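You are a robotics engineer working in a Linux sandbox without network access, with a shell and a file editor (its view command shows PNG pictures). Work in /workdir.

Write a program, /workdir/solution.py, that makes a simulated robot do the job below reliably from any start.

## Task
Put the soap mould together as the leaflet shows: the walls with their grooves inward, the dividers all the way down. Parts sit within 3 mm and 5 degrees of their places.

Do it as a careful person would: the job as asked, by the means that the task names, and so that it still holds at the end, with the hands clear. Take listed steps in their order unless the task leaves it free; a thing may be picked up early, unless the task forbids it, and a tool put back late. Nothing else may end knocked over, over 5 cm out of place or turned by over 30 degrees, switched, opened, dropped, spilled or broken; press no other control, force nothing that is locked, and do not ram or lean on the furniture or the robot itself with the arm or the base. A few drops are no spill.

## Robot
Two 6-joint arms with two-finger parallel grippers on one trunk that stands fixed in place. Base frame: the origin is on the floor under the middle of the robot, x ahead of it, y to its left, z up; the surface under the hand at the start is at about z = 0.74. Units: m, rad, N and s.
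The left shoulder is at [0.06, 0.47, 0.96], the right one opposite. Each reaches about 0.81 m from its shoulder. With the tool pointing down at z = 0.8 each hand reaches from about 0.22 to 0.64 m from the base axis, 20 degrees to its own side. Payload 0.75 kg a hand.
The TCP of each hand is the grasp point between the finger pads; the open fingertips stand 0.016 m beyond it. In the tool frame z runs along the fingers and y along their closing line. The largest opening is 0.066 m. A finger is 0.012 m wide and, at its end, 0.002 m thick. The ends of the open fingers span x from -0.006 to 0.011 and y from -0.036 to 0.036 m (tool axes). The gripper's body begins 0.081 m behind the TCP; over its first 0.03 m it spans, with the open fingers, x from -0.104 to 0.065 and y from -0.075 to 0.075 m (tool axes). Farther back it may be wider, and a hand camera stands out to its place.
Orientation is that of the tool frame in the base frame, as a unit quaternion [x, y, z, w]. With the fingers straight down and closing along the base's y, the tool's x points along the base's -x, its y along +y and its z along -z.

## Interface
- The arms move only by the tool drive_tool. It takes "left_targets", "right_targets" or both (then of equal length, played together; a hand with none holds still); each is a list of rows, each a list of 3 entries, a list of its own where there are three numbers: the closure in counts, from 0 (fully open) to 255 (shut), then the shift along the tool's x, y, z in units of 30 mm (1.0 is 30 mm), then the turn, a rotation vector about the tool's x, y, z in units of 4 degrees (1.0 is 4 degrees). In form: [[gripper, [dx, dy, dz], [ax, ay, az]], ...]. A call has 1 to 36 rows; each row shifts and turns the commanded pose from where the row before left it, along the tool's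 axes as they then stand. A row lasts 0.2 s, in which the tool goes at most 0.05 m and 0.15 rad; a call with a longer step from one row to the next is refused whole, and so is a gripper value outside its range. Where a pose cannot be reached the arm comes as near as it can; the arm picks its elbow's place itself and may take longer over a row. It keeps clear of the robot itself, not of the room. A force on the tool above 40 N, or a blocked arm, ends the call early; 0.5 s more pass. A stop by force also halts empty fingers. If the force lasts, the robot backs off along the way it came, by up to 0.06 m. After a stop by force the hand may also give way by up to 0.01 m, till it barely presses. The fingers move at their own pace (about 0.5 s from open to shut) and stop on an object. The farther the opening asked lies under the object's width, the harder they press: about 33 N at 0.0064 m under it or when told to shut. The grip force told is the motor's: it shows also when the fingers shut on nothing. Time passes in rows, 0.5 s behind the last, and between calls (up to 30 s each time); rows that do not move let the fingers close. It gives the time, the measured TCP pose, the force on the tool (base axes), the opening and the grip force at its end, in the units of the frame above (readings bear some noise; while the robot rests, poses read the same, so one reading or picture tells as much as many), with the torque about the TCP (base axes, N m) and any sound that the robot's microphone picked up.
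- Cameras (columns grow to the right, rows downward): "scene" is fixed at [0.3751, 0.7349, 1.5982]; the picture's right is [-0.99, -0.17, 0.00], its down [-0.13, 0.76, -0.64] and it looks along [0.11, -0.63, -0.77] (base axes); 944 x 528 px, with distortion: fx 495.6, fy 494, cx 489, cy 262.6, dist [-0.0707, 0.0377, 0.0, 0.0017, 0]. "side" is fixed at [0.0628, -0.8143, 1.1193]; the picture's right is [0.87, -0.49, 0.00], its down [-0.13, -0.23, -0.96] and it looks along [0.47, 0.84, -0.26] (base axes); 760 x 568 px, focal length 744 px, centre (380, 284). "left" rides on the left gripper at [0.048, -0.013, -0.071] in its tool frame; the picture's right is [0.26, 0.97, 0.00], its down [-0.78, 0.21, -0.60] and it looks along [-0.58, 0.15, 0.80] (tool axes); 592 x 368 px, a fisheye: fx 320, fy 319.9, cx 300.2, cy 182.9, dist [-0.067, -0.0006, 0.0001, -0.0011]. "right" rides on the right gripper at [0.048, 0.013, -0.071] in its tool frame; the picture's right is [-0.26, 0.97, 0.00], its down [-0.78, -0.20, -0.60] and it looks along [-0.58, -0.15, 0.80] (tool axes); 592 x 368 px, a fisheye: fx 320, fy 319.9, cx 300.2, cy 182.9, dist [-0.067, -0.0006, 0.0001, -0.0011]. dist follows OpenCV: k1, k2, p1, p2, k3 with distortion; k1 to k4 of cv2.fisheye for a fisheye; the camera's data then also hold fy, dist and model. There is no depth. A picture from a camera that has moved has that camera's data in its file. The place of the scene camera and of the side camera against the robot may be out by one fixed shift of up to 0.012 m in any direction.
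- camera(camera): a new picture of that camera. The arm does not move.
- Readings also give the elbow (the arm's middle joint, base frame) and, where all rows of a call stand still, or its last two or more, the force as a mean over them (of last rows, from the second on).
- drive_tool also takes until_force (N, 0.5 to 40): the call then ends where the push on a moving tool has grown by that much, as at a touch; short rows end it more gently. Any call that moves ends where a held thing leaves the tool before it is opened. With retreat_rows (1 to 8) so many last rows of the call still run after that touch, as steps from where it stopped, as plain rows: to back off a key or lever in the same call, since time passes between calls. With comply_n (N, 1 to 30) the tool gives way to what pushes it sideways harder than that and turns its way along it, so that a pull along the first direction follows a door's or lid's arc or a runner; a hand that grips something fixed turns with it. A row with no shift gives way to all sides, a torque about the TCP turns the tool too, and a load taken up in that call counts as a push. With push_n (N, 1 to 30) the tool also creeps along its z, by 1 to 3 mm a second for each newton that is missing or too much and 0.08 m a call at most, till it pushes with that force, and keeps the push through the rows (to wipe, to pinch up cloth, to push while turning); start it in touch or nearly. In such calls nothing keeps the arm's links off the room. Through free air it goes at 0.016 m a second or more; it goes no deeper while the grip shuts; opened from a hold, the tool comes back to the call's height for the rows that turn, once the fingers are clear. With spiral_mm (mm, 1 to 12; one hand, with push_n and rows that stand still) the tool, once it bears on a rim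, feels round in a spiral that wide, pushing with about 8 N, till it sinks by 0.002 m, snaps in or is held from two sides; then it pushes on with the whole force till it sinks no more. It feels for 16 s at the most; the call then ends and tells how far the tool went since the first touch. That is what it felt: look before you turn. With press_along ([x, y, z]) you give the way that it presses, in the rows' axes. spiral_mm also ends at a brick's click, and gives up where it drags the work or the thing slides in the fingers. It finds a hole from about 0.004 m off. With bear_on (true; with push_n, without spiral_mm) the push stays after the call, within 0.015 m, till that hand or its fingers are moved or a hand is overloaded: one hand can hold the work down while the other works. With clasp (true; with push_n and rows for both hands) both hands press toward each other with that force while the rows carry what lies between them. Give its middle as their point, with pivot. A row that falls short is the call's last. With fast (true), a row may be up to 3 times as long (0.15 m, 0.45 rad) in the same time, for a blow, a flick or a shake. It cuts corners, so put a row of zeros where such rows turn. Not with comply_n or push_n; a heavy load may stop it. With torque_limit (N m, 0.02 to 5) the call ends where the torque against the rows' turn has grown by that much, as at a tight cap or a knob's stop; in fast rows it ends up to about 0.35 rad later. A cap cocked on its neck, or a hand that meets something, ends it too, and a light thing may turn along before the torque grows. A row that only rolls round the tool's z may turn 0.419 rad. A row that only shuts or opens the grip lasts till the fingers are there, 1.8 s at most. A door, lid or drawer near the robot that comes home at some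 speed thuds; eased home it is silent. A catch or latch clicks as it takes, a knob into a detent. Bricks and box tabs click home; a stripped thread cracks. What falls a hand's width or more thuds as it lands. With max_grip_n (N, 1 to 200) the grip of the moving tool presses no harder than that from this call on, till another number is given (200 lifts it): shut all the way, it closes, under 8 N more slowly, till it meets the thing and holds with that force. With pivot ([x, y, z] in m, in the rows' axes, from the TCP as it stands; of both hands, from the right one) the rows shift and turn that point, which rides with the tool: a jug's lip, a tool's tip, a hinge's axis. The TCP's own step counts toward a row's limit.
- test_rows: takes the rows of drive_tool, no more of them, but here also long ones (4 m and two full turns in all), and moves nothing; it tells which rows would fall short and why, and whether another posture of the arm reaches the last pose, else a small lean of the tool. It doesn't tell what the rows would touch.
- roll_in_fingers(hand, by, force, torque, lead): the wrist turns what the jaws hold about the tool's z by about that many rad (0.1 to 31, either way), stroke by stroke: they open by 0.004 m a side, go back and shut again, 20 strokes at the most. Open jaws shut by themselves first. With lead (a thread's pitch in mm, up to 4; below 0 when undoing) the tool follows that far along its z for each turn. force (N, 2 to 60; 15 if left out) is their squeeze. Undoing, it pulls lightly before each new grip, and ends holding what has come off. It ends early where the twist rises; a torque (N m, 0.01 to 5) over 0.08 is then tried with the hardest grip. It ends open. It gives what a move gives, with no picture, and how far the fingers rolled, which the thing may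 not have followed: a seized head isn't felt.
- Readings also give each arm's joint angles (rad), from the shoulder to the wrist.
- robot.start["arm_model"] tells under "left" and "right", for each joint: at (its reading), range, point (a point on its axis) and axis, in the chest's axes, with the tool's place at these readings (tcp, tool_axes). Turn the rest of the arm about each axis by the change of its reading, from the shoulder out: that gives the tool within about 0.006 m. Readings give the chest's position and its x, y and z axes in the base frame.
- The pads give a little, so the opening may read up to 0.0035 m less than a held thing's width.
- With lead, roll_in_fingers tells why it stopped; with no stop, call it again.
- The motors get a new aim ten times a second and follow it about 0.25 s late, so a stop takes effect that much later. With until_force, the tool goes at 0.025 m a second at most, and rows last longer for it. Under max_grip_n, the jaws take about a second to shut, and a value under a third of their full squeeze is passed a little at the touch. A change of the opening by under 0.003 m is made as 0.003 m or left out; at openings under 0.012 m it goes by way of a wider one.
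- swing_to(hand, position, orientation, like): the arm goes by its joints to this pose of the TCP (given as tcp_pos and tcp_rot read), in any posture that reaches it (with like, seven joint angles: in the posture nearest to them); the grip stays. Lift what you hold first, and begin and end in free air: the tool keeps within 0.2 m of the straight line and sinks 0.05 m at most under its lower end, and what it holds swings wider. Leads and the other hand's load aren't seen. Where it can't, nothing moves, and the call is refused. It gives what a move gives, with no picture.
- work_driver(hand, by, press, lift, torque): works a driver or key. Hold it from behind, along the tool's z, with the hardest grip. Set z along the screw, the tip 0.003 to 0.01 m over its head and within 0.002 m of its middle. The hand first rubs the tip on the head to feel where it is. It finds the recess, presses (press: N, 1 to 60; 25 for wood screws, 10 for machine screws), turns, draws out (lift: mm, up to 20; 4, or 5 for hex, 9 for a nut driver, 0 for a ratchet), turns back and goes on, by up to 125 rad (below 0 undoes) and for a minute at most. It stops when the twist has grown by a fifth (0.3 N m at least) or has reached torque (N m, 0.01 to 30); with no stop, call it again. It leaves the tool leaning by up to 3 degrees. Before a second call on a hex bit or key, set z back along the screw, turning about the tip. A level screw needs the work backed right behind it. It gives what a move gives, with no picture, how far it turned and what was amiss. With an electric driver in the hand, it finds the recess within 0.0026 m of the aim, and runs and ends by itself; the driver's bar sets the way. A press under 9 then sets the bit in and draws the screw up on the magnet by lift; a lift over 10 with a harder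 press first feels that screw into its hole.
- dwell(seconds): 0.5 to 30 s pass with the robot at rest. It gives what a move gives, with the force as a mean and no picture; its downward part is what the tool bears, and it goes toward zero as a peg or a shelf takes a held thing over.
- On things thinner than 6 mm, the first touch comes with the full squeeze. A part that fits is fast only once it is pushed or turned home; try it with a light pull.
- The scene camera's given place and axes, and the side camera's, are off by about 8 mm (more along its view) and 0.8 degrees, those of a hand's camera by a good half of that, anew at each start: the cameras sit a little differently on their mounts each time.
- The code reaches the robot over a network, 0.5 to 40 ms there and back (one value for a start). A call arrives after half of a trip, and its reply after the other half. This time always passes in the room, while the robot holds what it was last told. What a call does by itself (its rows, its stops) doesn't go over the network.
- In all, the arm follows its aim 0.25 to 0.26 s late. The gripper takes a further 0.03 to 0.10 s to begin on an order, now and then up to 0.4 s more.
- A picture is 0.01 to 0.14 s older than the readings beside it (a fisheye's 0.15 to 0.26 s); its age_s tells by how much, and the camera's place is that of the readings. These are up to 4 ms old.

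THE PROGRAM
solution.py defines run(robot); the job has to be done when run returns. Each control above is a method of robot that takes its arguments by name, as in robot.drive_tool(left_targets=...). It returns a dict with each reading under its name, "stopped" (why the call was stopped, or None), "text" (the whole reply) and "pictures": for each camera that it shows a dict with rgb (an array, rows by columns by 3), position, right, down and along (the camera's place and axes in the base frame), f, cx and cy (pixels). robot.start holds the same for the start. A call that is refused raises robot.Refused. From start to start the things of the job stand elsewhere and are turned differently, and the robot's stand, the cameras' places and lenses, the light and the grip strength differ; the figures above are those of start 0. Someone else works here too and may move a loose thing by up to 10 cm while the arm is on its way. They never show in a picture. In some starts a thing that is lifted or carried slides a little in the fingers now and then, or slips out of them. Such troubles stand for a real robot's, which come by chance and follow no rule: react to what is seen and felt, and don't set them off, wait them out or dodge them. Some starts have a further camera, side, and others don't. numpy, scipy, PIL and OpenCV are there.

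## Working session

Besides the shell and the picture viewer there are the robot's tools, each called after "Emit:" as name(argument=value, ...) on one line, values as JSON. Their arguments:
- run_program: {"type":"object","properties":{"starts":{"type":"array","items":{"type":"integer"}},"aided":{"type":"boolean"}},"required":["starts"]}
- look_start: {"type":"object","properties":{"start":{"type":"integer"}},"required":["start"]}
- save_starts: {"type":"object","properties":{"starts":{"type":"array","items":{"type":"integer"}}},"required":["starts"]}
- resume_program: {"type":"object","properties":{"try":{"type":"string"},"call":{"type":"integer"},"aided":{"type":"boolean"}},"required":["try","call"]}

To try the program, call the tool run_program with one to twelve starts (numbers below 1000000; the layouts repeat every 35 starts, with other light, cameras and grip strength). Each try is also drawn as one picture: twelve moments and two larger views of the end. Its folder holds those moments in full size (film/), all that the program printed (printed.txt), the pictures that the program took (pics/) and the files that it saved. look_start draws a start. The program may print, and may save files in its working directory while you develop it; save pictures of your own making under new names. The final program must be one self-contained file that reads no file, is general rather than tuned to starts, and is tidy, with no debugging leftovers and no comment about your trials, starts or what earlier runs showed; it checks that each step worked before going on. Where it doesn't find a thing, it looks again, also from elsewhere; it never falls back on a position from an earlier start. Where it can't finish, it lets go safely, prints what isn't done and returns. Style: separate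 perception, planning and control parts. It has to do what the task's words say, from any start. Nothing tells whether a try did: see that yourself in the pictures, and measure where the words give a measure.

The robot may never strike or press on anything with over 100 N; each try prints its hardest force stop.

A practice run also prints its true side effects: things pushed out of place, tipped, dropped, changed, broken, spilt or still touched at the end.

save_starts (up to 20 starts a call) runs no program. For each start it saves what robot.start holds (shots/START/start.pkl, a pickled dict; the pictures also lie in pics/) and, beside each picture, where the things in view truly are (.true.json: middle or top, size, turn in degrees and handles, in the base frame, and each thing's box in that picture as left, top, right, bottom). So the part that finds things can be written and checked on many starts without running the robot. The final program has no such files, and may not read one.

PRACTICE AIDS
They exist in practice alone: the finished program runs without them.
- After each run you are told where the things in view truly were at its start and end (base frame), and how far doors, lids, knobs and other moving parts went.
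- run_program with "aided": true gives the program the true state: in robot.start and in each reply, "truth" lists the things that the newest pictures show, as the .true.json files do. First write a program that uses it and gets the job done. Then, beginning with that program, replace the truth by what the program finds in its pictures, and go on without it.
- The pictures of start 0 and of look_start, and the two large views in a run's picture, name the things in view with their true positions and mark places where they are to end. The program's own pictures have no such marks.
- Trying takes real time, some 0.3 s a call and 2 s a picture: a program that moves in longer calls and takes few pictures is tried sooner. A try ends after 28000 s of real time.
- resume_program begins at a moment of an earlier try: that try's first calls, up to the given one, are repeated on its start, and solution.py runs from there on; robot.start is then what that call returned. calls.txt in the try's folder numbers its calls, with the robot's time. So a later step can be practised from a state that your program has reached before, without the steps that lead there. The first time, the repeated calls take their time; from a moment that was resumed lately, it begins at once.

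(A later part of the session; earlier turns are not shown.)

```bash
cd /workdir && cat src/30_pictures.py src/32_fitting.py src/33_calibration.py
```

```text
# ============================================================================
# Perception: pictures and their colours
# ============================================================================

class Lens:
    """Projection between a camera's frame (right, down, along) and its pixels."""

    def __init__(self, data):
        self.height, self.width = data["rgb"].shape[:2]
        self.focal = np.array([data["f"], data.get("fy", data["f"])], float)
        self.centre = np.array([data["cx"], data["cy"]], float) - 0.5
        self.fisheye = data.get("model") == "fisheye"
        self.dist = np.r_[np.asarray(data.get("dist", ()), float), np.zeros(5)][:5]

    def project(self, points):
        x, y, z = np.moveaxis(points, -1, 0)
        k = self.dist
        if self.fisheye:
            r = np.maximum(np.hypot(x, y), 1e-9)
            t = np.minimum(np.arctan2(r, z), 1.45)
            s = t * t
            scale = t * (1 + s * (k[0] + s * (k[1] + s * (k[2] + s * k[3])))) / r
            flat = np.stack([x * scale, y * scale], -1)
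        else:
            z = np.maximum(z, 1e-3)
            x, y = x / z, y / z
            s = np.minimum(x * x + y * y, 3.0)
            scale = 1 + s * (k[0] + s * (k[1] + s * k[4]))
            flat = np.stack([x * scale + 2 * k[2] * x * y + k[3] * (s + 2 * x * x),
                             y * scale + k[2] * (s + 2 * y * y) + 2 * k[3] * x * y], -1)
        return flat * self.focal + self.centre

    def slopes(self, points):
        """Pixels per metre for a move of each point along each axis: n x 2 x 3."""
        here = self.project(points)
        return np.stack([self.project(points + 1e-6 * e) - here for e in np.eye(3)], -1) * 1e6

    def rays(self, pixels):
        pixels = np.asarray(pixels, float)
        flat = (pixels - self.centre) / self.focal
        for _ in range(8):
            if self.fisheye:
                t = np.maximum(np.linalg.norm(flat, axis=-1, keepdims=True), 1e-9)
                ray = np.concatenate([flat / t * np.sin(t), np.cos(t)], -1)
            else:
                ray = unit(np.concatenate([flat, np.ones_like(flat[..., :1])], -1))
            flat = flat + (pixels - self.project(ray)) / self.focal
        return ray

    def inside(self, pixels, margin=0):
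        u, v = pixels[..., 0], pixels[..., 1]
        return (u >= margin) & (v >= margin) & (u <= self.width - 1 - margin) & (v <= self.height - 1 - margin)


def pixels_at(image, places):
    """The image read at fractional places, a 2-D array of (column, row)."""
    places = np.asarray(places, np.float32)
    return cv2.remap(image, places[..., 0], places[..., 1], cv2.INTER_LINEAR,
                     borderMode=cv2.BORDER_REPLICATE)


def soft_step(value, width):
    return 0.5 + 0.5 * np.tanh(value / width)


def log_colour(rgb):
    """Log of red over green, log of green over blue, and log of green."""
    red, green, blue = np.moveaxis(np.log(rgb + 4.0), -1, 0)
    return red - green, green - blue, green


def camera_pose(data):
    return pose(data["position"], rotation_vector(np.c_[data["right"], data["down"], data["along"]]))


class Picture:
    """A picture, the camera's pose as told, and what each pixel is likely to show."""

    def __init__(self, data, cast=None):
        self.lens = Lens(data)
        self.rgb = np.asarray(data["rgb"], np.float32)[..., :3]
        self.told = camera_pose(data)
        self.blind = np.zeros(self.rgb.shape[:2], np.uint8)
        smooth = cv2.GaussianBlur(self.rgb, (0, 0), 0.7)
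        self.cast = cast if cast is not None else self.table_colour(smooth)
        self.colours = self.classify(smooth)

    def table_colour(self, smooth):
        """The camera's colour cast, from the greenest part of the table top."""
        grid = np.stack(np.meshgrid(np.arange(0.27, 0.75, 0.01), np.arange(-0.6, 0.6, 0.01), TABLE_Z), -1)
        places = self.lens.project(carry(inverse(self.told), grid.reshape(-1, 3)))
        seen = pixels_at(smooth, places[self.lens.inside(places)][None])[0]
        a, b, _ = log_colour(seen[seen.max(1) > 45])
        green = a < np.percentile(a, 10) + 0.12
        return float(np.median(a[green])), float(np.median(b[green]))

    def classify(self, smooth):
        raw_a, raw_b, light = log_colour(smooth)
        a, b = raw_a - self.cast[0], raw_b - self.cast[1]
        clipped = soft_step(smooth.max(2) - 246, 6)
        table = soft_step(0.135 - a + 0.15 * b, 0.04) * (1 - clipped)
        wall = soft_step(a - 0.55 * b - 0.43, 0.04)
        rest = (1 - table) * (1 - wall)
        yellow = (1 - clipped) * soft_step(b + 0.5 * (a - 0.3) - 0.08, 0.05) \
            + clipped * soft_step(raw_b - 0.1 - 0.4 * self.cast[1], 0.04)
        level = np.median(light[table > 0.9]) if (table > 0.9).sum() > 500 else np.median(light)
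        bright = soft_step(light - level + 0.2, 0.15)
        yellow = yellow * soft_step(light - level + 0.75, 0.15)
        maps = {TABLE: table, WALL: wall * (1 - table), BOARD: rest * yellow,
                PLASTIC: rest * (1 - yellow) * bright, DARK: rest * (1 - yellow) * (1 - bright)}
        return np.stack([maps[k] for k in sorted(maps)], -1).astype(np.float32)
# ============================================================================
# Perception: fitting the models' edges to pictures
# ============================================================================

class Body:
    """Something rigid whose pose a fit estimates."""

    size = 6

    def __init__(self, where, shape=None):
        self.pose, self.shape = where.copy(), shape

    def nudge(self, step):
        self.pose = nudged(self.pose, step)


class View:
    """A picture from a camera that is mounted on a body."""

    def __init__(self, picture, body, mount):
        self.picture, self.body, self.mount = picture, body, mount

    @property
    def camera(self):
        return self.body.pose @ self.mount

    def project(self, points):
        return self.picture.lens.project(carry(inverse(self.camera), points))

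    def hide(self, pieces):
        """Mark as unseen what these convex point sets cover, and what lies beyond the rim of the lens."""
        lens = self.picture.lens
        rows, columns = np.indices((lens.height, lens.width))
        blind = np.uint8(np.hypot(columns - lens.centre[0], rows - lens.centre[1]) > 0.97 * lens.focal[0])
        for points in pieces:
            points = carry(inverse(self.camera), points)
            points = points[points[:, 2] > 0.3 * np.linalg.norm(points, axis=1)]
            if len(points):
                cv2.fillConvexPoly(blind, cv2.convexHull(np.int32(lens.project(points))), 1)
        self.picture.blind = cv2.dilate(blind, cv2.getStructuringElement(cv2.MORPH_ELLIPSE, (9, 9)))


class Tie:
    """What is known beforehand: body b stands at 'relative' in body a (None: in the room).

    'spread' holds the uncertainty along and about b's own axes."""

    def __init__(self, a, b, relative, spread):
        self.a, self.b, self.relative = a, b, relative.copy()
        self.spread = np.asarray(spread, float)

    def terms(self):
        expected = self.relative if self.a is None else self.a.pose @ self.relative
        to_b = np.kron(np.eye(2), expected[:3, :3].T) / self.spread[:, None]
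        slopes = [(self.b, to_b)]
        if self.a is not None:
            lever = np.eye(6)
            lever[:3, 3:] = -skew(self.b.pose[:3, 3] - self.a.pose[:3, 3])
            slopes.append((self.a, -to_b @ lever))
        return to_b @ difference(self.b.pose, expected), slopes


def cast_rays(origin, directions, bodies, shrink=0.0):
    """For each ray: distance to the first body hit, that body's index, and the normal there."""
    count = len(directions)
    distance, index, normal = np.full(count, np.inf), np.full(count, -1), np.tile(UP, (count, 1))
    for number, body in enumerate(bodies):
        shape, where = body.shape, body.pose
        start = (origin - where[:3, 3]) @ where[:3, :3]
        local = directions @ where[:3, :3]
        reciprocal = 1 / np.where(np.abs(local) < 1e-9, 1e-9, local)
        low, high = (shape.bounds[:, None] - start) * reciprocal
        near = np.flatnonzero(np.minimum(low, high).max(1) < np.maximum(low, high).min(1))
        if not len(near):
            continue
        low = (shape.boxes[:, 0] + shrink - start) * reciprocal[near, None]
        high = (shape.boxes[:, 1] - shrink - start) * reciprocal[near, None]
        entries = np.minimum(low, high)
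        entry = entries.max(2)
        entry[(entry > np.maximum(low, high).min(2)) | (entry < 0)] = np.inf
        rows, box = np.arange(len(near)), entry.argmin(1)
        first = entry[rows, box]
        closer = first < distance[near]
        axis = entries[rows, box].argmax(1)
        hit = near[closer]
        distance[hit], index[hit] = first[closer], number
        normal[hit] = (-np.sign(local[near, axis]) * where[:3, axis]).T[closer]
    return distance, index, normal


class Edges:
    """Points on the edges of some bodies that a view should show, and where it does show them."""

    STEP = 4.0          # pixels between points
    SIDE = 1.75         # pixels from an edge at which its two sides are judged
    CANDIDATES = 3

    def __init__(self, view, bodies, others=(), step=STEP):
        self.view, self.bodies = view, bodies
        blocking = [*bodies, *others]
        self.gather(step)
        eye = view.camera[:3, 3]
        world = self.world()
        depth = np.linalg.norm(world - eye, axis=1)
        self.keep(cast_rays(eye, unit(world - eye), blocking, 0.15 * MM)[0] > depth - 0.6 * MM)
        self.judge_sides(blocking)

    FIELDS = ("local", "piece", "edge", "place", "normal", "rim")

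    def keep(self, chosen):
        for name in self.FIELDS:
            setattr(self, name, getattr(self, name)[chosen])

    def __len__(self):
        return len(self.piece)

    def world(self):
        poses = np.array([body.pose for body in self.bodies])[self.piece]
        return np.einsum("nij,nj->ni", poses[:, :3, :3], self.local) + poses[:, :3, 3]

    def gather(self, step):
        picture, camera = self.view.picture, self.view.camera
        found = []
        for number, body in enumerate(self.bodies):
            shape, to_camera = body.shape, inverse(camera) @ body.pose
            sight = unit(inverse(to_camera)[:3, 3] - shape.points)
            facing = np.maximum((sight * shape.normal_a).sum(1), (sight * shape.normal_b).sum(1)) > 0
            points = carry(to_camera, shape.points)
            place = picture.lens.project(points)
            along = picture.lens.project(points + 1e-4 * shape.tangents @ to_camera[:3, :3].T) - place
            length = np.linalg.norm(along, axis=1) * shape.lengths / 1e-4
            tally = np.floor(np.cumsum(np.minimum(length / step, 1.0)))
            chosen = facing & (points[:, 2] > 0.02) & picture.lens.inside(place, 4) \
                & (np.diff(tally, prepend=0) > 0) & (length * shape.edge_size > 2.5)
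            chosen = np.flatnonzero(chosen)
            column, row = np.rint(place[chosen]).astype(int).T
            chosen = chosen[picture.blind[row, column] == 0]
            found.append((shape.points[chosen], np.full(len(chosen), number), shape.edge[chosen] + 10000 * number,
                          place[chosen], unit(along[chosen] @ [[0, 1], [-1, 0]]), shape.rim[chosen]))
        for name, values in zip(self.FIELDS, zip(*found)):
            setattr(self, name, np.concatenate(values))

    def judge_sides(self, blocking):
        """Keep the points where the model has one clean step, and note the colour on either side."""
        camera, count = self.view.camera, len(self)
        offsets = np.array([-3.0, -0.6, 0.6, 3.0])
        places = self.place[:, None] + offsets[:, None] * self.normal[:, None]
        rays = self.view.picture.lens.rays(places.reshape(-1, 2)) @ camera[:3, :3].T
        _, index, facing = cast_rays(camera[:3, 3], rays, blocking)
        colour = np.array([body.shape.colour for body in blocking] + [TABLE])[index].reshape(count, 4)
        facing = facing.reshape(count, 4, 3)
        alike = (colour[:, :-1] == colour[:, 1:]) & ((facing[:, :-1] * facing[:, 1:]).sum(2) > 0.8)
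        rise = np.rint(facing[:, 2, 2] - facing[:, 1, 2])
        self.sides = colour[:, 1:3]
        self.brighter = np.where(self.rim != 0, self.rim, rise * (colour[:, 1] == colour[:, 2]))
        self.clean = alike[:, 0] & alike[:, 2]
        self.FIELDS = Edges.FIELDS + ("sides", "brighter", "clean")
        self.keep(~alike[:, 1] | (self.rim != 0))

    def search(self, reach):
        """Look along each point's normal for steps with the expected colours on their two sides."""
        count = len(self)
        self.offsets, self.scores = np.zeros((2, count, self.CANDIDATES))
        if not count:
            return self
        picture, margin = self.view.picture, int(round(2 * self.SIDE + 0.5))
        steps = np.arange(-2 * math.ceil(reach) - margin, 2 * math.ceil(reach) + margin + 1) / 2
        places = self.place[:, None] + steps[:, None] * self.normal[:, None]
        along = (self.normal @ [[0, -1], [1, 0]])[:, None]
        profile = sum(pixels_at(picture.rgb, places + k * along) for k in (-1.2, 0, 1.2)) / 3
        slope = ndimage.gaussian_filter1d(profile, 1.5, axis=1, order=1) * 2
        strength = np.linalg.norm(slope, axis=2)
        colours = np.concatenate([pixels_at(picture.colours[..., :3], places),
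                                  pixels_at(picture.colours[..., 3:], places)], -1)
        rows = np.arange(count)
        before = np.roll(colours[rows, :, self.sides[:, 0]], margin, 1)
        after = np.roll(colours[rows, :, self.sides[:, 1]], -margin, 1)
        score = (0.08 + before) * (0.08 + after) * strength ** 2 / (strength ** 2 + 6.0 ** 2)
        score *= (self.brighter[:, None] * slope.sum(2) >= 0) & picture.lens.inside(places, 2)
        score *= pixels_at(picture.blind, places) == 0
        left, right = np.roll(strength, 1, 1), np.roll(strength, -1, 1)
        score *= (strength > left) & (strength >= right)
        score[:, :margin] = score[:, -margin:] = 0
        best = np.argsort(-score * np.exp(-0.5 * (steps / reach) ** 2), axis=1)[:, :self.CANDIDATES]
        pick = rows[:, None], best
        fraction = 0.5 * (left - right)[pick] / np.minimum((left - 2 * strength + right)[pick], -1e-6)
        self.offsets = steps[best] + 0.5 * np.clip(fraction, -0.5, 0.5)
        self.scores = score[pick]
        return self

    def misses(self, tolerance):
        """Per point: pixels from the step that it most likely belongs to, and how sure that is."""
        moved = ((self.view.project(self.world()) - self.place) * self.normal).sum(1)
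        miss = moved[:, None] - self.offsets
        odds = self.scores * np.exp(-0.5 * (miss / tolerance) ** 2)
        pick = np.arange(len(self)), odds.argmax(1)
        return miss[pick], odds[pick] / (odds.sum(1) + 0.1)

    def slopes(self):
        """How each point's miss changes with a nudge of its own body, and of the camera's body."""
        camera, world = self.view.camera, self.world()
        by_point = np.einsum("ni,nij->nj", self.normal, self.view.picture.lens.slopes(carry(inverse(camera), world)))
        by_point = by_point @ camera[:3, :3].T
        origins = np.array([body.pose[:3, 3] for body in self.bodies])[self.piece]
        return (np.c_[by_point, np.cross(world - origins, by_point)],
                -np.c_[by_point, np.cross(world - self.view.body.pose[:3, 3], by_point)])

    def weights(self, sure, tolerance, scale):
        """The points of one edge share part of their error, so long edges count for less per point."""
        _, group = np.unique(self.edge, return_inverse=True)
        together = np.bincount(group, sure)[group]
        own = np.where(self.clean, 0.4, 0.9) * tolerance
        return sure / (own ** 2 + together * (0.15 ** 2 + (0.1 * MM * scale) ** 2))

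    def of(self, body):
        return np.array([b is body for b in self.bodies])[self.piece]


class Fit:
    """The poses of bodies and cameras that best explain some pictures, given the ties."""

    def __init__(self, views, bodies, ties, others=()):
        self.views, self.bodies, self.ties, self.others = list(views), list(bodies), list(ties), list(others)
        self.free = list(dict.fromkeys(unknown for tie in self.ties for unknown, _ in tie.terms()[1]))
        self.edges, self.information = [], None

    def columns(self, unknown):
        start = sum(other.size for other in self.free[:self.free.index(unknown)])
        return slice(start, start + unknown.size)

    def equations(self, tolerance, assume_seen=False):
        size = sum(unknown.size for unknown in self.free)
        information, pull = np.zeros((size, size)), np.zeros(size)
        for tie in self.ties:
            error, slopes = tie.terms()
            rows = np.zeros((len(error), size))
            for body, slope in slopes:
                rows[:, self.columns(body)] = slope
            information += rows.T @ rows
            pull += rows.T @ error
        for edges in self.edges:
            if not len(edges):
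                continue
            miss, sure = (np.zeros(len(edges)), np.ones(len(edges))) if assume_seen else edges.misses(tolerance)
            by_body, by_camera = edges.slopes()
            rows = np.zeros((len(edges), size))
            for body in self.bodies:
                if body in self.free:
                    mine = edges.of(body)
                    rows[mine, self.columns(body)] = by_body[mine]
            if edges.view.body in self.free:
                rows[:, self.columns(edges.view.body)] += by_camera
            weighted = rows.T * edges.weights(sure, tolerance, np.linalg.norm(by_body[:, :3], axis=1))
            information += weighted @ rows
            pull += weighted @ miss
        return information, pull

    def solve(self, reaches=(12, 6, 3)):
        """Search within each of these distances (pixels) in turn, and settle on what was found."""
        for reach in reaches:
            step = Edges.STEP * (1.5 if reach > 6 else 1)
            self.edges = [Edges(view, self.bodies, self.others, step).search(reach) for view in self.views]
            for tolerance in np.geomspace(reach * 0.6, max(0.8, reach * 0.15), 5):
                self.information, pull = self.equations(tolerance)
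                change = -np.linalg.solve(self.information, pull)
                for unknown in self.free:
                    unknown.nudge(change[self.columns(unknown)])
        return self

    def support(self, body=None, view=None):
        """How many edge points of a body were found where they belong, and how many should show."""
        found = total = 0
        for edges in self.edges:
            if len(edges) and view in (None, edges.view):
                mine = edges.of(body) if body is not None else np.ones(len(edges), bool)
                miss, sure = edges.misses(1.0)
                found += int(((sure > 0.4) & (np.abs(miss) < 1.2) & mine).sum())
                total += int(mine.sum())
        return found, total

    def spread(self, body, reference, points):
        """The uncertainty of points of a body against another body, along the latter's axes: n x 3."""
        covariance = np.linalg.inv(self.information)
        out = []
        for point in carry(body.pose, points):
            rows = np.zeros((3, len(covariance)))
            for which, sign in ((body, 1), (reference, -1)):
                if which in self.free:
                    rows[:, self.columns(which)] = sign * np.c_[np.eye(3), -skew(point - which.pose[:3, 3])]
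            rows = reference.pose[:3, :3].T @ rows
            out.append(np.sqrt(np.diag(rows @ covariance @ rows.T)))
        return np.array(out)


# ============================================================================
# Perception: where the hands and their cameras truly are
# ============================================================================

class Calibration:
    """How one arm differs from its readings: offsets of its joints, of its foot and of its tool."""

    SPREAD = np.r_[np.array([1, 0.7, 0.7, 3, 2, 3]) * DEG, [4 * MM, 4 * MM, 2 * MM], [1.2 * MM] * 3, [0.4 * DEG] * 3]
    size = len(SPREAD)

    def __init__(self, arm, mount):
        self.arm = arm
        self.mount = mount              # the camera in the tool's frame
        self.offsets = np.zeros(self.size)

    def nudge(self, step):
        self.offsets = self.offsets + step

    def terms(self):
        return self.offsets / self.SPREAD, [(self, np.diag(1 / self.SPREAD))]

    def tool(self, posture, offsets=None):
        """The true pose of the tool at a posture that is read."""
        offsets = self.offsets if offsets is None else offsets
        return shifted(self.arm.tool(posture + offsets[:6]), offsets[6:9]) @ pose(offsets[9:12], offsets[12:])

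    def posture(self, tool):
        """The posture that is read when the tool is truly at this pose."""
        offsets = self.offsets
        return self.arm.solve(shifted(tool @ inverse(pose(offsets[9:12], offsets[12:])), -offsets[6:9])) - offsets[:6]

    def links(self, posture):
        """Point sets that enclose the upper arm and the forearm."""
        elbow, wrist, _ = self.arm.links(posture + self.offsets[:6])
        return [link_points(self.arm.shoulder, elbow, 0.055), link_points(elbow, wrist, 0.05)]

    def find_fingertips(self, pictures):
        """Correct the camera's place from the open fingers, which are dark in all of its pictures."""
        lens = pictures[0].lens
        behind = np.max([cv2.GaussianBlur(np.maximum(
            soft_step(p.rgb.max(2) - 115, 25), p.colours[..., TABLE] * (p.rgb.max(2) > 60)), (0, 0), 0.8)
            for p in pictures], 0)
        rows, columns = np.nonzero(cv2.morphologyEx(np.uint8(behind < 0.5), cv2.MORPH_OPEN, np.ones((2, 2))))
        dark = np.c_[columns, rows] - 0.5

        def outlines(shift):
            return lens.project(carry(inverse(shifted(self.mount, shift)), fingers(BLADE, FULL_OPENING)))

        corners, found = [], []
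        for outline in outlines(np.zeros(3)):
            ahead = unit(outline[:4].mean(0) - outline[4:].mean(0))
            corners.append((outline @ ahead).argmax())
            near = dark[np.linalg.norm(dark - outline[corners[-1]], axis=1) < 45]
            if len(near) < 100:
                return False
            found.append(near[np.argsort(near @ ahead)[-3:]].mean(0) + ahead)
        fit = optimize.least_squares(lambda shift: np.r_[
            (outlines(shift * MM)[[0, 1], corners] - found).ravel(), shift / 4], np.zeros(3))
        if np.abs(fit.fun).max() > 4:
            return False
        self.mount = shifted(self.mount, fit.x * MM)
        return True


class Reading:
    """The tie between a hand and the posture that was read, for a fit that also finds the calibration."""

    SPREAD = np.array([0.6 * MM] * 3 + [0.12 * DEG] * 3)

    def __init__(self, calibration, posture, hand):
        self.calibration, self.posture, self.hand = calibration, posture, hand

    def terms(self):
        offsets = self.calibration.offsets
        expected = self.calibration.tool(self.posture)
        slopes = np.array([difference(self.calibration.tool(self.posture, offsets + 1e-6 * e), expected)
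                           for e in np.eye(len(offsets))]).T * 1e6
        return difference(self.hand.pose, expected) / self.SPREAD, [
            (self.hand, np.diag(1 / self.SPREAD)), (self.calibration, -slopes / self.SPREAD[:, None])]
```

```bash
cd /workdir && cat src/34_finding.py src/35_scene.py src/36_eyes.py
```

```text
# ============================================================================
# Perception: finding things on the table
# ============================================================================

class Ground:
    """A grid over the table top; maps on it are indexed [x, y]."""

    STEP = 4 * MM
    ORIGIN = np.array([0.10, -0.70])
    SHAPE = (240, 351)
    POINTS = ORIGIN + STEP * np.moveaxis(np.indices(SHAPE), 0, -1)

    @classmethod
    def cells(cls, points):
        index = np.rint((points[..., :2] - cls.ORIGIN) / cls.STEP).astype(int)
        return np.clip(index[..., 0], 0, cls.SHAPE[0] - 1), np.clip(index[..., 1], 0, cls.SHAPE[1] - 1)

    @classmethod
    def outline(cls, points, margin=0.0):
        """The cells under the convex hull of these points."""
        out = np.zeros(cls.SHAPE, np.uint8)
        corners = np.int32(np.rint((points[:, 1::-1] - cls.ORIGIN[::-1]) / cls.STEP * 16))
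        cv2.fillConvexPoly(out, cv2.convexHull(corners), 1, shift=4)
        return grown(out, margin) > 0

    @classmethod
    def seen_at(cls, view, height):
        """The colours that a view shows on a level plane, and how far each cell can be trusted."""
        points = carry(inverse(view.camera), np.dstack([cls.POINTS, np.full(cls.SHAPE, TABLE_Z + height)]))
        picture, distance = view.picture, np.linalg.norm(points, axis=2)
        places = picture.lens.project(points)
        colours = np.dstack([pixels_at(picture.colours[..., :3], places), pixels_at(picture.colours[..., 3:], places)])
        shown = picture.lens.inside(places, 1) & (points[..., 2] > 0.3 * distance) & (pixels_at(picture.blind, places) == 0)
        return colours, shown * np.minimum(0.45 / distance, 1.0) ** 3


def grown(chart, margin):
    size = 2 * round(margin / Ground.STEP) + 1
    return cv2.dilate(chart, cv2.getStructuringElement(cv2.MORPH_ELLIPSE, (size, size)))


def evidence(views, colours, heights, doubt=0.15):
    """A map from -1 (bare table) to 1 (something of these colours stands here, up to these heights)."""
    total, weight = np.zeros(Ground.SHAPE), np.full(Ground.SHAPE, doubt)
    for view in views:
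        shown, trust = zip(*(Ground.seen_at(view, height) for height in heights))
        shown, trust = np.array(shown), np.array(trust)
        hidden = shown[..., DARK] + (trust == 0)
        wanted = np.maximum(shown[..., colours].sum(-1), hidden).min(0)
        bare = (shown[..., TABLE] * (trust > 0)).max(0)
        trust = trust.max(0) * np.clip(1 - hidden.max(0), 0, 1) + 2 * trust.max(0) * bare * (len(views) > 1)
        total += trust * (np.minimum(wanted, 1) * 1.3 - 0.3 - 0.7 * bare)
        weight += trust
    return np.float32(total / weight)


def rectangles(chart, length, width, count):
    """The best places for a rectangle with high values inside and low ones round it: (score, pose on the table)."""
    rim, yaws = 14 * MM, np.arange(0, 180, 3) * DEG
    size = math.ceil(math.hypot(length / 2 + rim, width / 2 + rim) / Ground.STEP)
    offsets = (np.moveaxis(np.indices((2 * size + 1,) * 2), 0, -1) - size) * Ground.STEP
    scores = []
    for yaw in yaws:
        along, across = np.moveaxis(np.abs(offsets @ about_z(yaw)[:2, :2]), -1, 0)
        beyond = np.maximum(along - length / 2, across - width / 2)
        inside = soft_step(-beyond, Ground.STEP / 2) * (beyond > -3 * rim)
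        outside = soft_step(beyond, Ground.STEP / 2) * (beyond < rim) * np.where(across < width / 2, max(1, 0.4 * length / width), 1)
        kernel = inside / inside.sum() - 0.5 * outside / outside.sum()
        scores.append(cv2.filter2D(chart, -1, np.float32(kernel), borderType=cv2.BORDER_CONSTANT))
    scores, found = np.array(scores), []
    for _ in range(count):
        turn, row, column = np.unravel_index(scores.argmax(), scores.shape)
        found.append((scores.max(), flat_pose(*Ground.POINTS[row, column], TABLE_Z, yaws[turn])))
        near = np.linalg.norm(Ground.POINTS - Ground.POINTS[row, column], axis=2) < 25 * MM
        scores[(np.abs(wrap(yaws - yaws[turn], math.pi)) < 20 * DEG)[:, None, None] & near] = -np.inf
    return found
# ============================================================================
# Perception: what is known of the room
# ============================================================================

class Thing(Body):
    """A thing of the job. It stands on the table, or at 'seat' in its carrier: the rack, the base or a hand."""

    def __init__(self, shape):
        super().__init__(np.eye(4), shape)
        self.carrier = self.seat = None
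        self.place = None               # the place of the mould that it fills

    def __str__(self):
        return self.shape.name

    @property
    def held(self):
        return self.carrier is not None and not isinstance(self.carrier, Thing)

    def corners(self, where=None):
        return carry(self.pose if where is None else where, lattice(*self.shape.bounds, 1.0))


class Scene:
    """The things of the job, and what else was seen of the table."""

    def __init__(self):
        self.base, self.rack = Thing(BASE), Thing(RACK)
        self.parts = [Thing(place.shape) for place in PLACES]
        self.things = [self.base, self.rack] + self.parts
        dividers = [part for part in self.parts if part.shape.colour == PLASTIC]
        for part, (_, seat) in zip(dividers, RACK_SEATS):
            part.carrier, part.seat = self.rack, seat
        self.floor = np.zeros(Ground.SHAPE, bool)       # where the table top is known to be
        self.tall = np.zeros(Ground.SHAPE, np.float32)  # the height of things that are not of the job

    def group(self, thing):
        """A thing and all that it carries."""
        return [thing] + [part for part in self.parts if part.carrier is thing]

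    def standing(self):
        return [thing for thing in self.things if thing.carrier is None]

    def put(self, thing, where):
        thing.pose = where.copy()
        for part in self.group(thing)[1:]:
            part.pose = where @ part.seat

    def chart_table(self, views):
        """Note the bare table. Any wide patch on it that no thing explains is taken to rise steeply from its front."""
        self.floor = evidence(views, [TABLE], [0.0]) < -0.2
        for thing in self.things:
            if not thing.held:
                self.floor |= Ground.outline(thing.corners(), 12 * MM)
        x, y = np.moveaxis(Ground.POINTS, -1, 0)
        patches = np.uint8(~self.floor & (x > 0.3) & (np.abs(y) < 0.56))
        patches = cv2.morphologyEx(patches, cv2.MORPH_OPEN, np.ones((19, 19)))
        self.floor |= (patches == 0) & (ndimage.uniform_filter(np.float32(self.floor), 25) > 0.6)
        self.tall = np.float32(patches * np.minimum(0.02 + 2.5 * Ground.STEP * patches.cumsum(0), 0.29))


def table_tie(thing, sideways, turn):
    level = flat_pose(*thing.pose[:2, 3], TABLE_Z, yaw_of(thing.pose))
    return Tie(None, thing, level, [sideways, sideways, 0.3 * MM, 0.1 * DEG, 0.05 * DEG, turn])


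def seat_tie(part):
    """A part sits in the rack or the mould with some play."""
    if part.carrier.shape is RACK:
        return Tie(part.carrier, part, part.seat, [8 * MM, 0.7 * MM, 0.4 * MM, 3 * DEG, 0.2 * DEG, 0.7 * DEG])
    return Tie(part.carrier, part, part.seat, [0.4 * MM, 0.5 * MM, 0.3 * MM, 1 * DEG, 0.1 * DEG, 0.3 * DEG])


def grip_tie(tool, part, seat):
    """A held part lies flat between the pads, but may slide and swing there."""
    return Tie(tool, part, seat, [3 * MM, 0.8 * MM, 3 * MM, 1 * DEG, 3 * DEG, 0.8 * DEG])


def resting_ties(things, sideways=3 * MM, turn=1.5 * DEG):
    return [table_tie(thing, sideways, turn) if thing.carrier is None else seat_tie(thing) for thing in things]


def turned_round(where):
    return where @ pose(turn=(0, 0, math.pi))


def groove_contrast(views, wall, where):
    """How much the top of a wall changes in colour where, at this pose, it should have its grooves."""
    total = weight = 0.0
    points = carry(where, wall.shape.notches[:, None] + np.array([-9, -1, 0, 1, 9])[:, None] * [MM, 0, 0])
    for view in views:
        picture, places = view.picture, view.project(points)
        trust = (picture.lens.inside(places, 2) & (pixels_at(picture.blind, places) == 0)).all(1) \
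            * np.minimum(np.linalg.norm(places[:, 0] - places[:, -1], axis=1), 30) ** 2
        colours = pixels_at(picture.rgb, places)
        beside = colours[:, [0, -1]].mean(1)
        trust *= pixels_at(picture.colours[..., WALL], places)[:, [0, -1]].min(1)
        total += trust @ (np.linalg.norm(colours[:, 1:-1].mean(1) - beside, axis=1) / (np.linalg.norm(beside, axis=1) + 20))
        weight += trust.sum()
    return total / (weight + 20)


def faces_wrong_way(views, wall):
    return groove_contrast(views, wall, turned_round(wall.pose)) > groove_contrast(views, wall, wall.pose) + 0.02


class Finder:
    """Finds the things on the table in a set of views whose cameras are well known."""

    def __init__(self, scene, views):
        self.scene, self.views = scene, views
        self.found, self.charts = [], {}

    def places_for(self, thing):
        """Where the pictures suggest a thing might stand, best first."""
        shape = thing.shape
        colours, heights = {BASE: ((BOARD, WALL), (4 * MM, 24 * MM)), RACK: ((BOARD, PLASTIC), (4 * MM, 24 * MM))} \
            .get(shape, ((WALL,), (6 * MM, 40 * MM)))
        if shape is BASE:
            colours = tuple({part.shape.colour for part in self.scene.group(thing)})
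        if colours not in self.charts:
            self.charts[colours] = evidence(self.views, list(colours), heights)
        chart = self.charts[colours].copy()
        for other in self.found:
            chart[Ground.outline(other.corners(), 2 * MM)] = -0.5
        return [where for score, where in rectangles(chart, shape.length, shape.thickness, 4) if score > 0.2]

    def trial(self, thing, where):
        """Fit a thing from this pose: its merit, the share of its edges that showed, and the pose found."""
        self.scene.put(thing, where)
        group = self.scene.group(thing)
        cameras = [Tie(None, view.body, view.body.pose, [1.2 * MM] * 3 + [0.25 * DEG] * 3) for view in self.views]
        fit = Fit(self.views, group, resting_ties(group, 20 * MM, 8 * DEG) + cameras, self.found).solve((9, 4))
        if thing.shape.colour == WALL and faces_wrong_way(self.views, thing):
            thing.pose = turned_round(thing.pose)
        found, total = fit.solve((2.5,)).support()
        for tie in cameras:
            tie.b.pose = tie.relative
        return found - 0.6 * (total - found), found / (total + 20), thing.pose.copy()

    def find(self, thing, hint=None):
        """Look where the thing was, then wherever else it might be. True if it was found."""
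        best = (-np.inf, 0, None) if hint is None else self.trial(thing, hint)
        if best[1] < 0.7:
            for where in self.places_for(thing):
                ways = [where, turned_round(where)] if len(self.scene.group(thing)) > 1 else [where]
                best = max([best] + [self.trial(thing, way) for way in ways], key=lambda trial: trial[0])
                if best[1] >= 0.7:
                    break
        if best[1] < 0.5:
            return False
        self.scene.put(thing, best[2])
        self.found += self.scene.group(thing)
        return True
# ============================================================================
# Perception: looking with the hands' cameras
# ============================================================================

class HandView(View):
    """A picture from a hand's camera. Its body is the tool, as it stood then."""

    def __init__(self, hand, picture, arms):
        super().__init__(picture, Body(hand.tool), hand.calibration.mount)
        self.hand = hand
        self.arms = arms        # the posture and the opening of each hand

    @property
    def posture(self):
        return self.arms[self.hand][0]

    def hide_arms(self, more=()):
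        pieces = list(more)
        for hand, (posture, opening) in self.arms.items():
            gripper = fingers(between(BLADE, 7), opening) + fingers(between(KNUCKLE, 5), opening)
            gripper += [] if hand is self.hand else GRIPPER_POINTS
            tool = hand.calibration.tool(posture)
            pieces += hand.calibration.links(posture) + [carry(tool, points) for points in gripper]
        self.hide(pieces)

    def reset(self, more=()):
        """Place the camera by the calibration alone."""
        self.mount, self.body.pose = self.hand.calibration.mount, self.hand.calibration.tool(self.posture)
        self.hide_arms(more)

    def tie(self):
        return Tie(None, self.body, self.hand.calibration.tool(self.posture), [1.5 * MM] * 3 + [0.25 * DEG] * 3)


class Eyes:
    """Takes pictures and keeps the scene and the hands' true poses up to date from them."""

    def __init__(self, robot, hands, scene):
        self.robot, self.hands, self.scene = robot, hands, scene
        self.latest = {}        # each hand's last picture
        self.calibrated = False

    def views(self, hands):
        """A picture from each of these hands, once the arms have come to rest."""
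        readings = self.robot.dwell(seconds=0.6)
        for hand in self.hands:
            hand.read(readings)
        views = []
        for hand in hands:
            data = self.robot.camera(camera=hand.name)["pictures"][hand.name]
            picture = Picture(data, self.latest[hand].cast if hand in self.latest else None)
            self.latest[hand] = picture
            views.append(HandView(hand, picture, {other: (other.posture, other.opening) for other in self.hands}))
        return views

    def calibrate(self, views):
        """Find the arms' errors from the base, which is sought in each picture by itself."""
        for hand in self.hands:
            hand.calibration.find_fingertips([view.picture for view in views if view.hand is hand])
        sightings = []
        for view in views:
            view.reset()
            score, where = rectangles(evidence([view], [BOARD], [BASE_TOP]), BASE.length, BASE.thickness, 1)[0]
            if score > 0.35:
                base = Body(where, BASE)
                ties = [table_tie(base, 0.05, 0.5), Tie(None, view.body, view.body.pose, [6 * MM] * 3 + [3 * DEG] * 3)]
                found, total = Fit([view], [base], ties).solve((24, 12, 6, 3)).support()
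                if found > max(50, 0.65 * total):
                    sightings.append((found, view, base.pose))
        if {view.hand for _, view, _ in sightings} != set(self.hands):
            raise Trouble("the base was not seen by both hands")
        base = self.scene.base
        base.pose = max(sightings, key=lambda sighting: sighting[0])[2].copy()
        for _, view, where in sightings:
            if where[:3, 0] @ base.pose[:3, 0] < 0:
                where = turned_round(where)
            view.body.pose = base.pose @ inverse(where) @ view.body.pose
        self.adjust([view for _, view, _ in sightings], [base], (6, 3))
        for view in views:
            view.reset()
        self.adjust(views, [base], (12, 6, 3))

    def adjust(self, views, things, reaches):
        """Fit the calibrations, the cameras and these things to the views, all at once."""
        ties = [hand.calibration for hand in self.hands] + resting_ties(things, 0.03, 0.2)
        ties += [Reading(view.hand.calibration, view.posture, view.body) for view in views]
        return Fit(views, things, ties).solve(reaches)

    def survey(self, views):
        """Find all things in these views of the whole table. Returns those that were not found."""
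        scene, first = self.scene, not self.calibrated
        if first:
            self.calibrate(views)
        else:
            for view in views:
                view.reset([hand.load.corners(hand.calibration.tool(posture) @ hand.load.seat)
                            for hand, (posture, _) in view.arms.items() if hand.load is not None])
        finder = Finder(scene, views)
        lost = [thing for thing in scene.standing()
                if not finder.find(thing, None if first and thing is not scene.base else thing.pose)]
        if first and not lost:
            self.adjust(views, finder.found, (8, 4, 2.5))
            self.calibrated = True
        scene.chart_table(views)
        return lost

    def look(self, hands, wanted, reaches=(12, 6, 3)):
        """Refine the poses of these hands and of all that they see. The wanted things have to be among that."""
        views = self.views(hands)
        resting = [thing for thing in self.scene.things if not thing.held]
        ties, loads = resting_ties(resting), []
        for view in views:
            view.hide_arms()
            ties.append(view.tie())
            if view.hand.load is not None:
                loads.append(view.hand.load)
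                view.hand.load.pose = view.body.pose @ view.hand.load.seat
                ties.append(grip_tie(view.body, view.hand.load, view.hand.load.seat))
        fit = Fit(views, resting + loads, ties).solve(reaches)
        for thing in wanted:
            found, total = fit.support(thing)
            if found < max(15, 0.4 * total):
                raise Trouble(f"the {thing} is not where it was")
        for view in views:
            view.hand.correction = difference(view.body.pose, view.hand.calibration.tool(view.posture))
            if view.hand.load is not None:
                view.hand.load.seat = inverse(view.body.pose) @ view.hand.load.pose
        return fit
```

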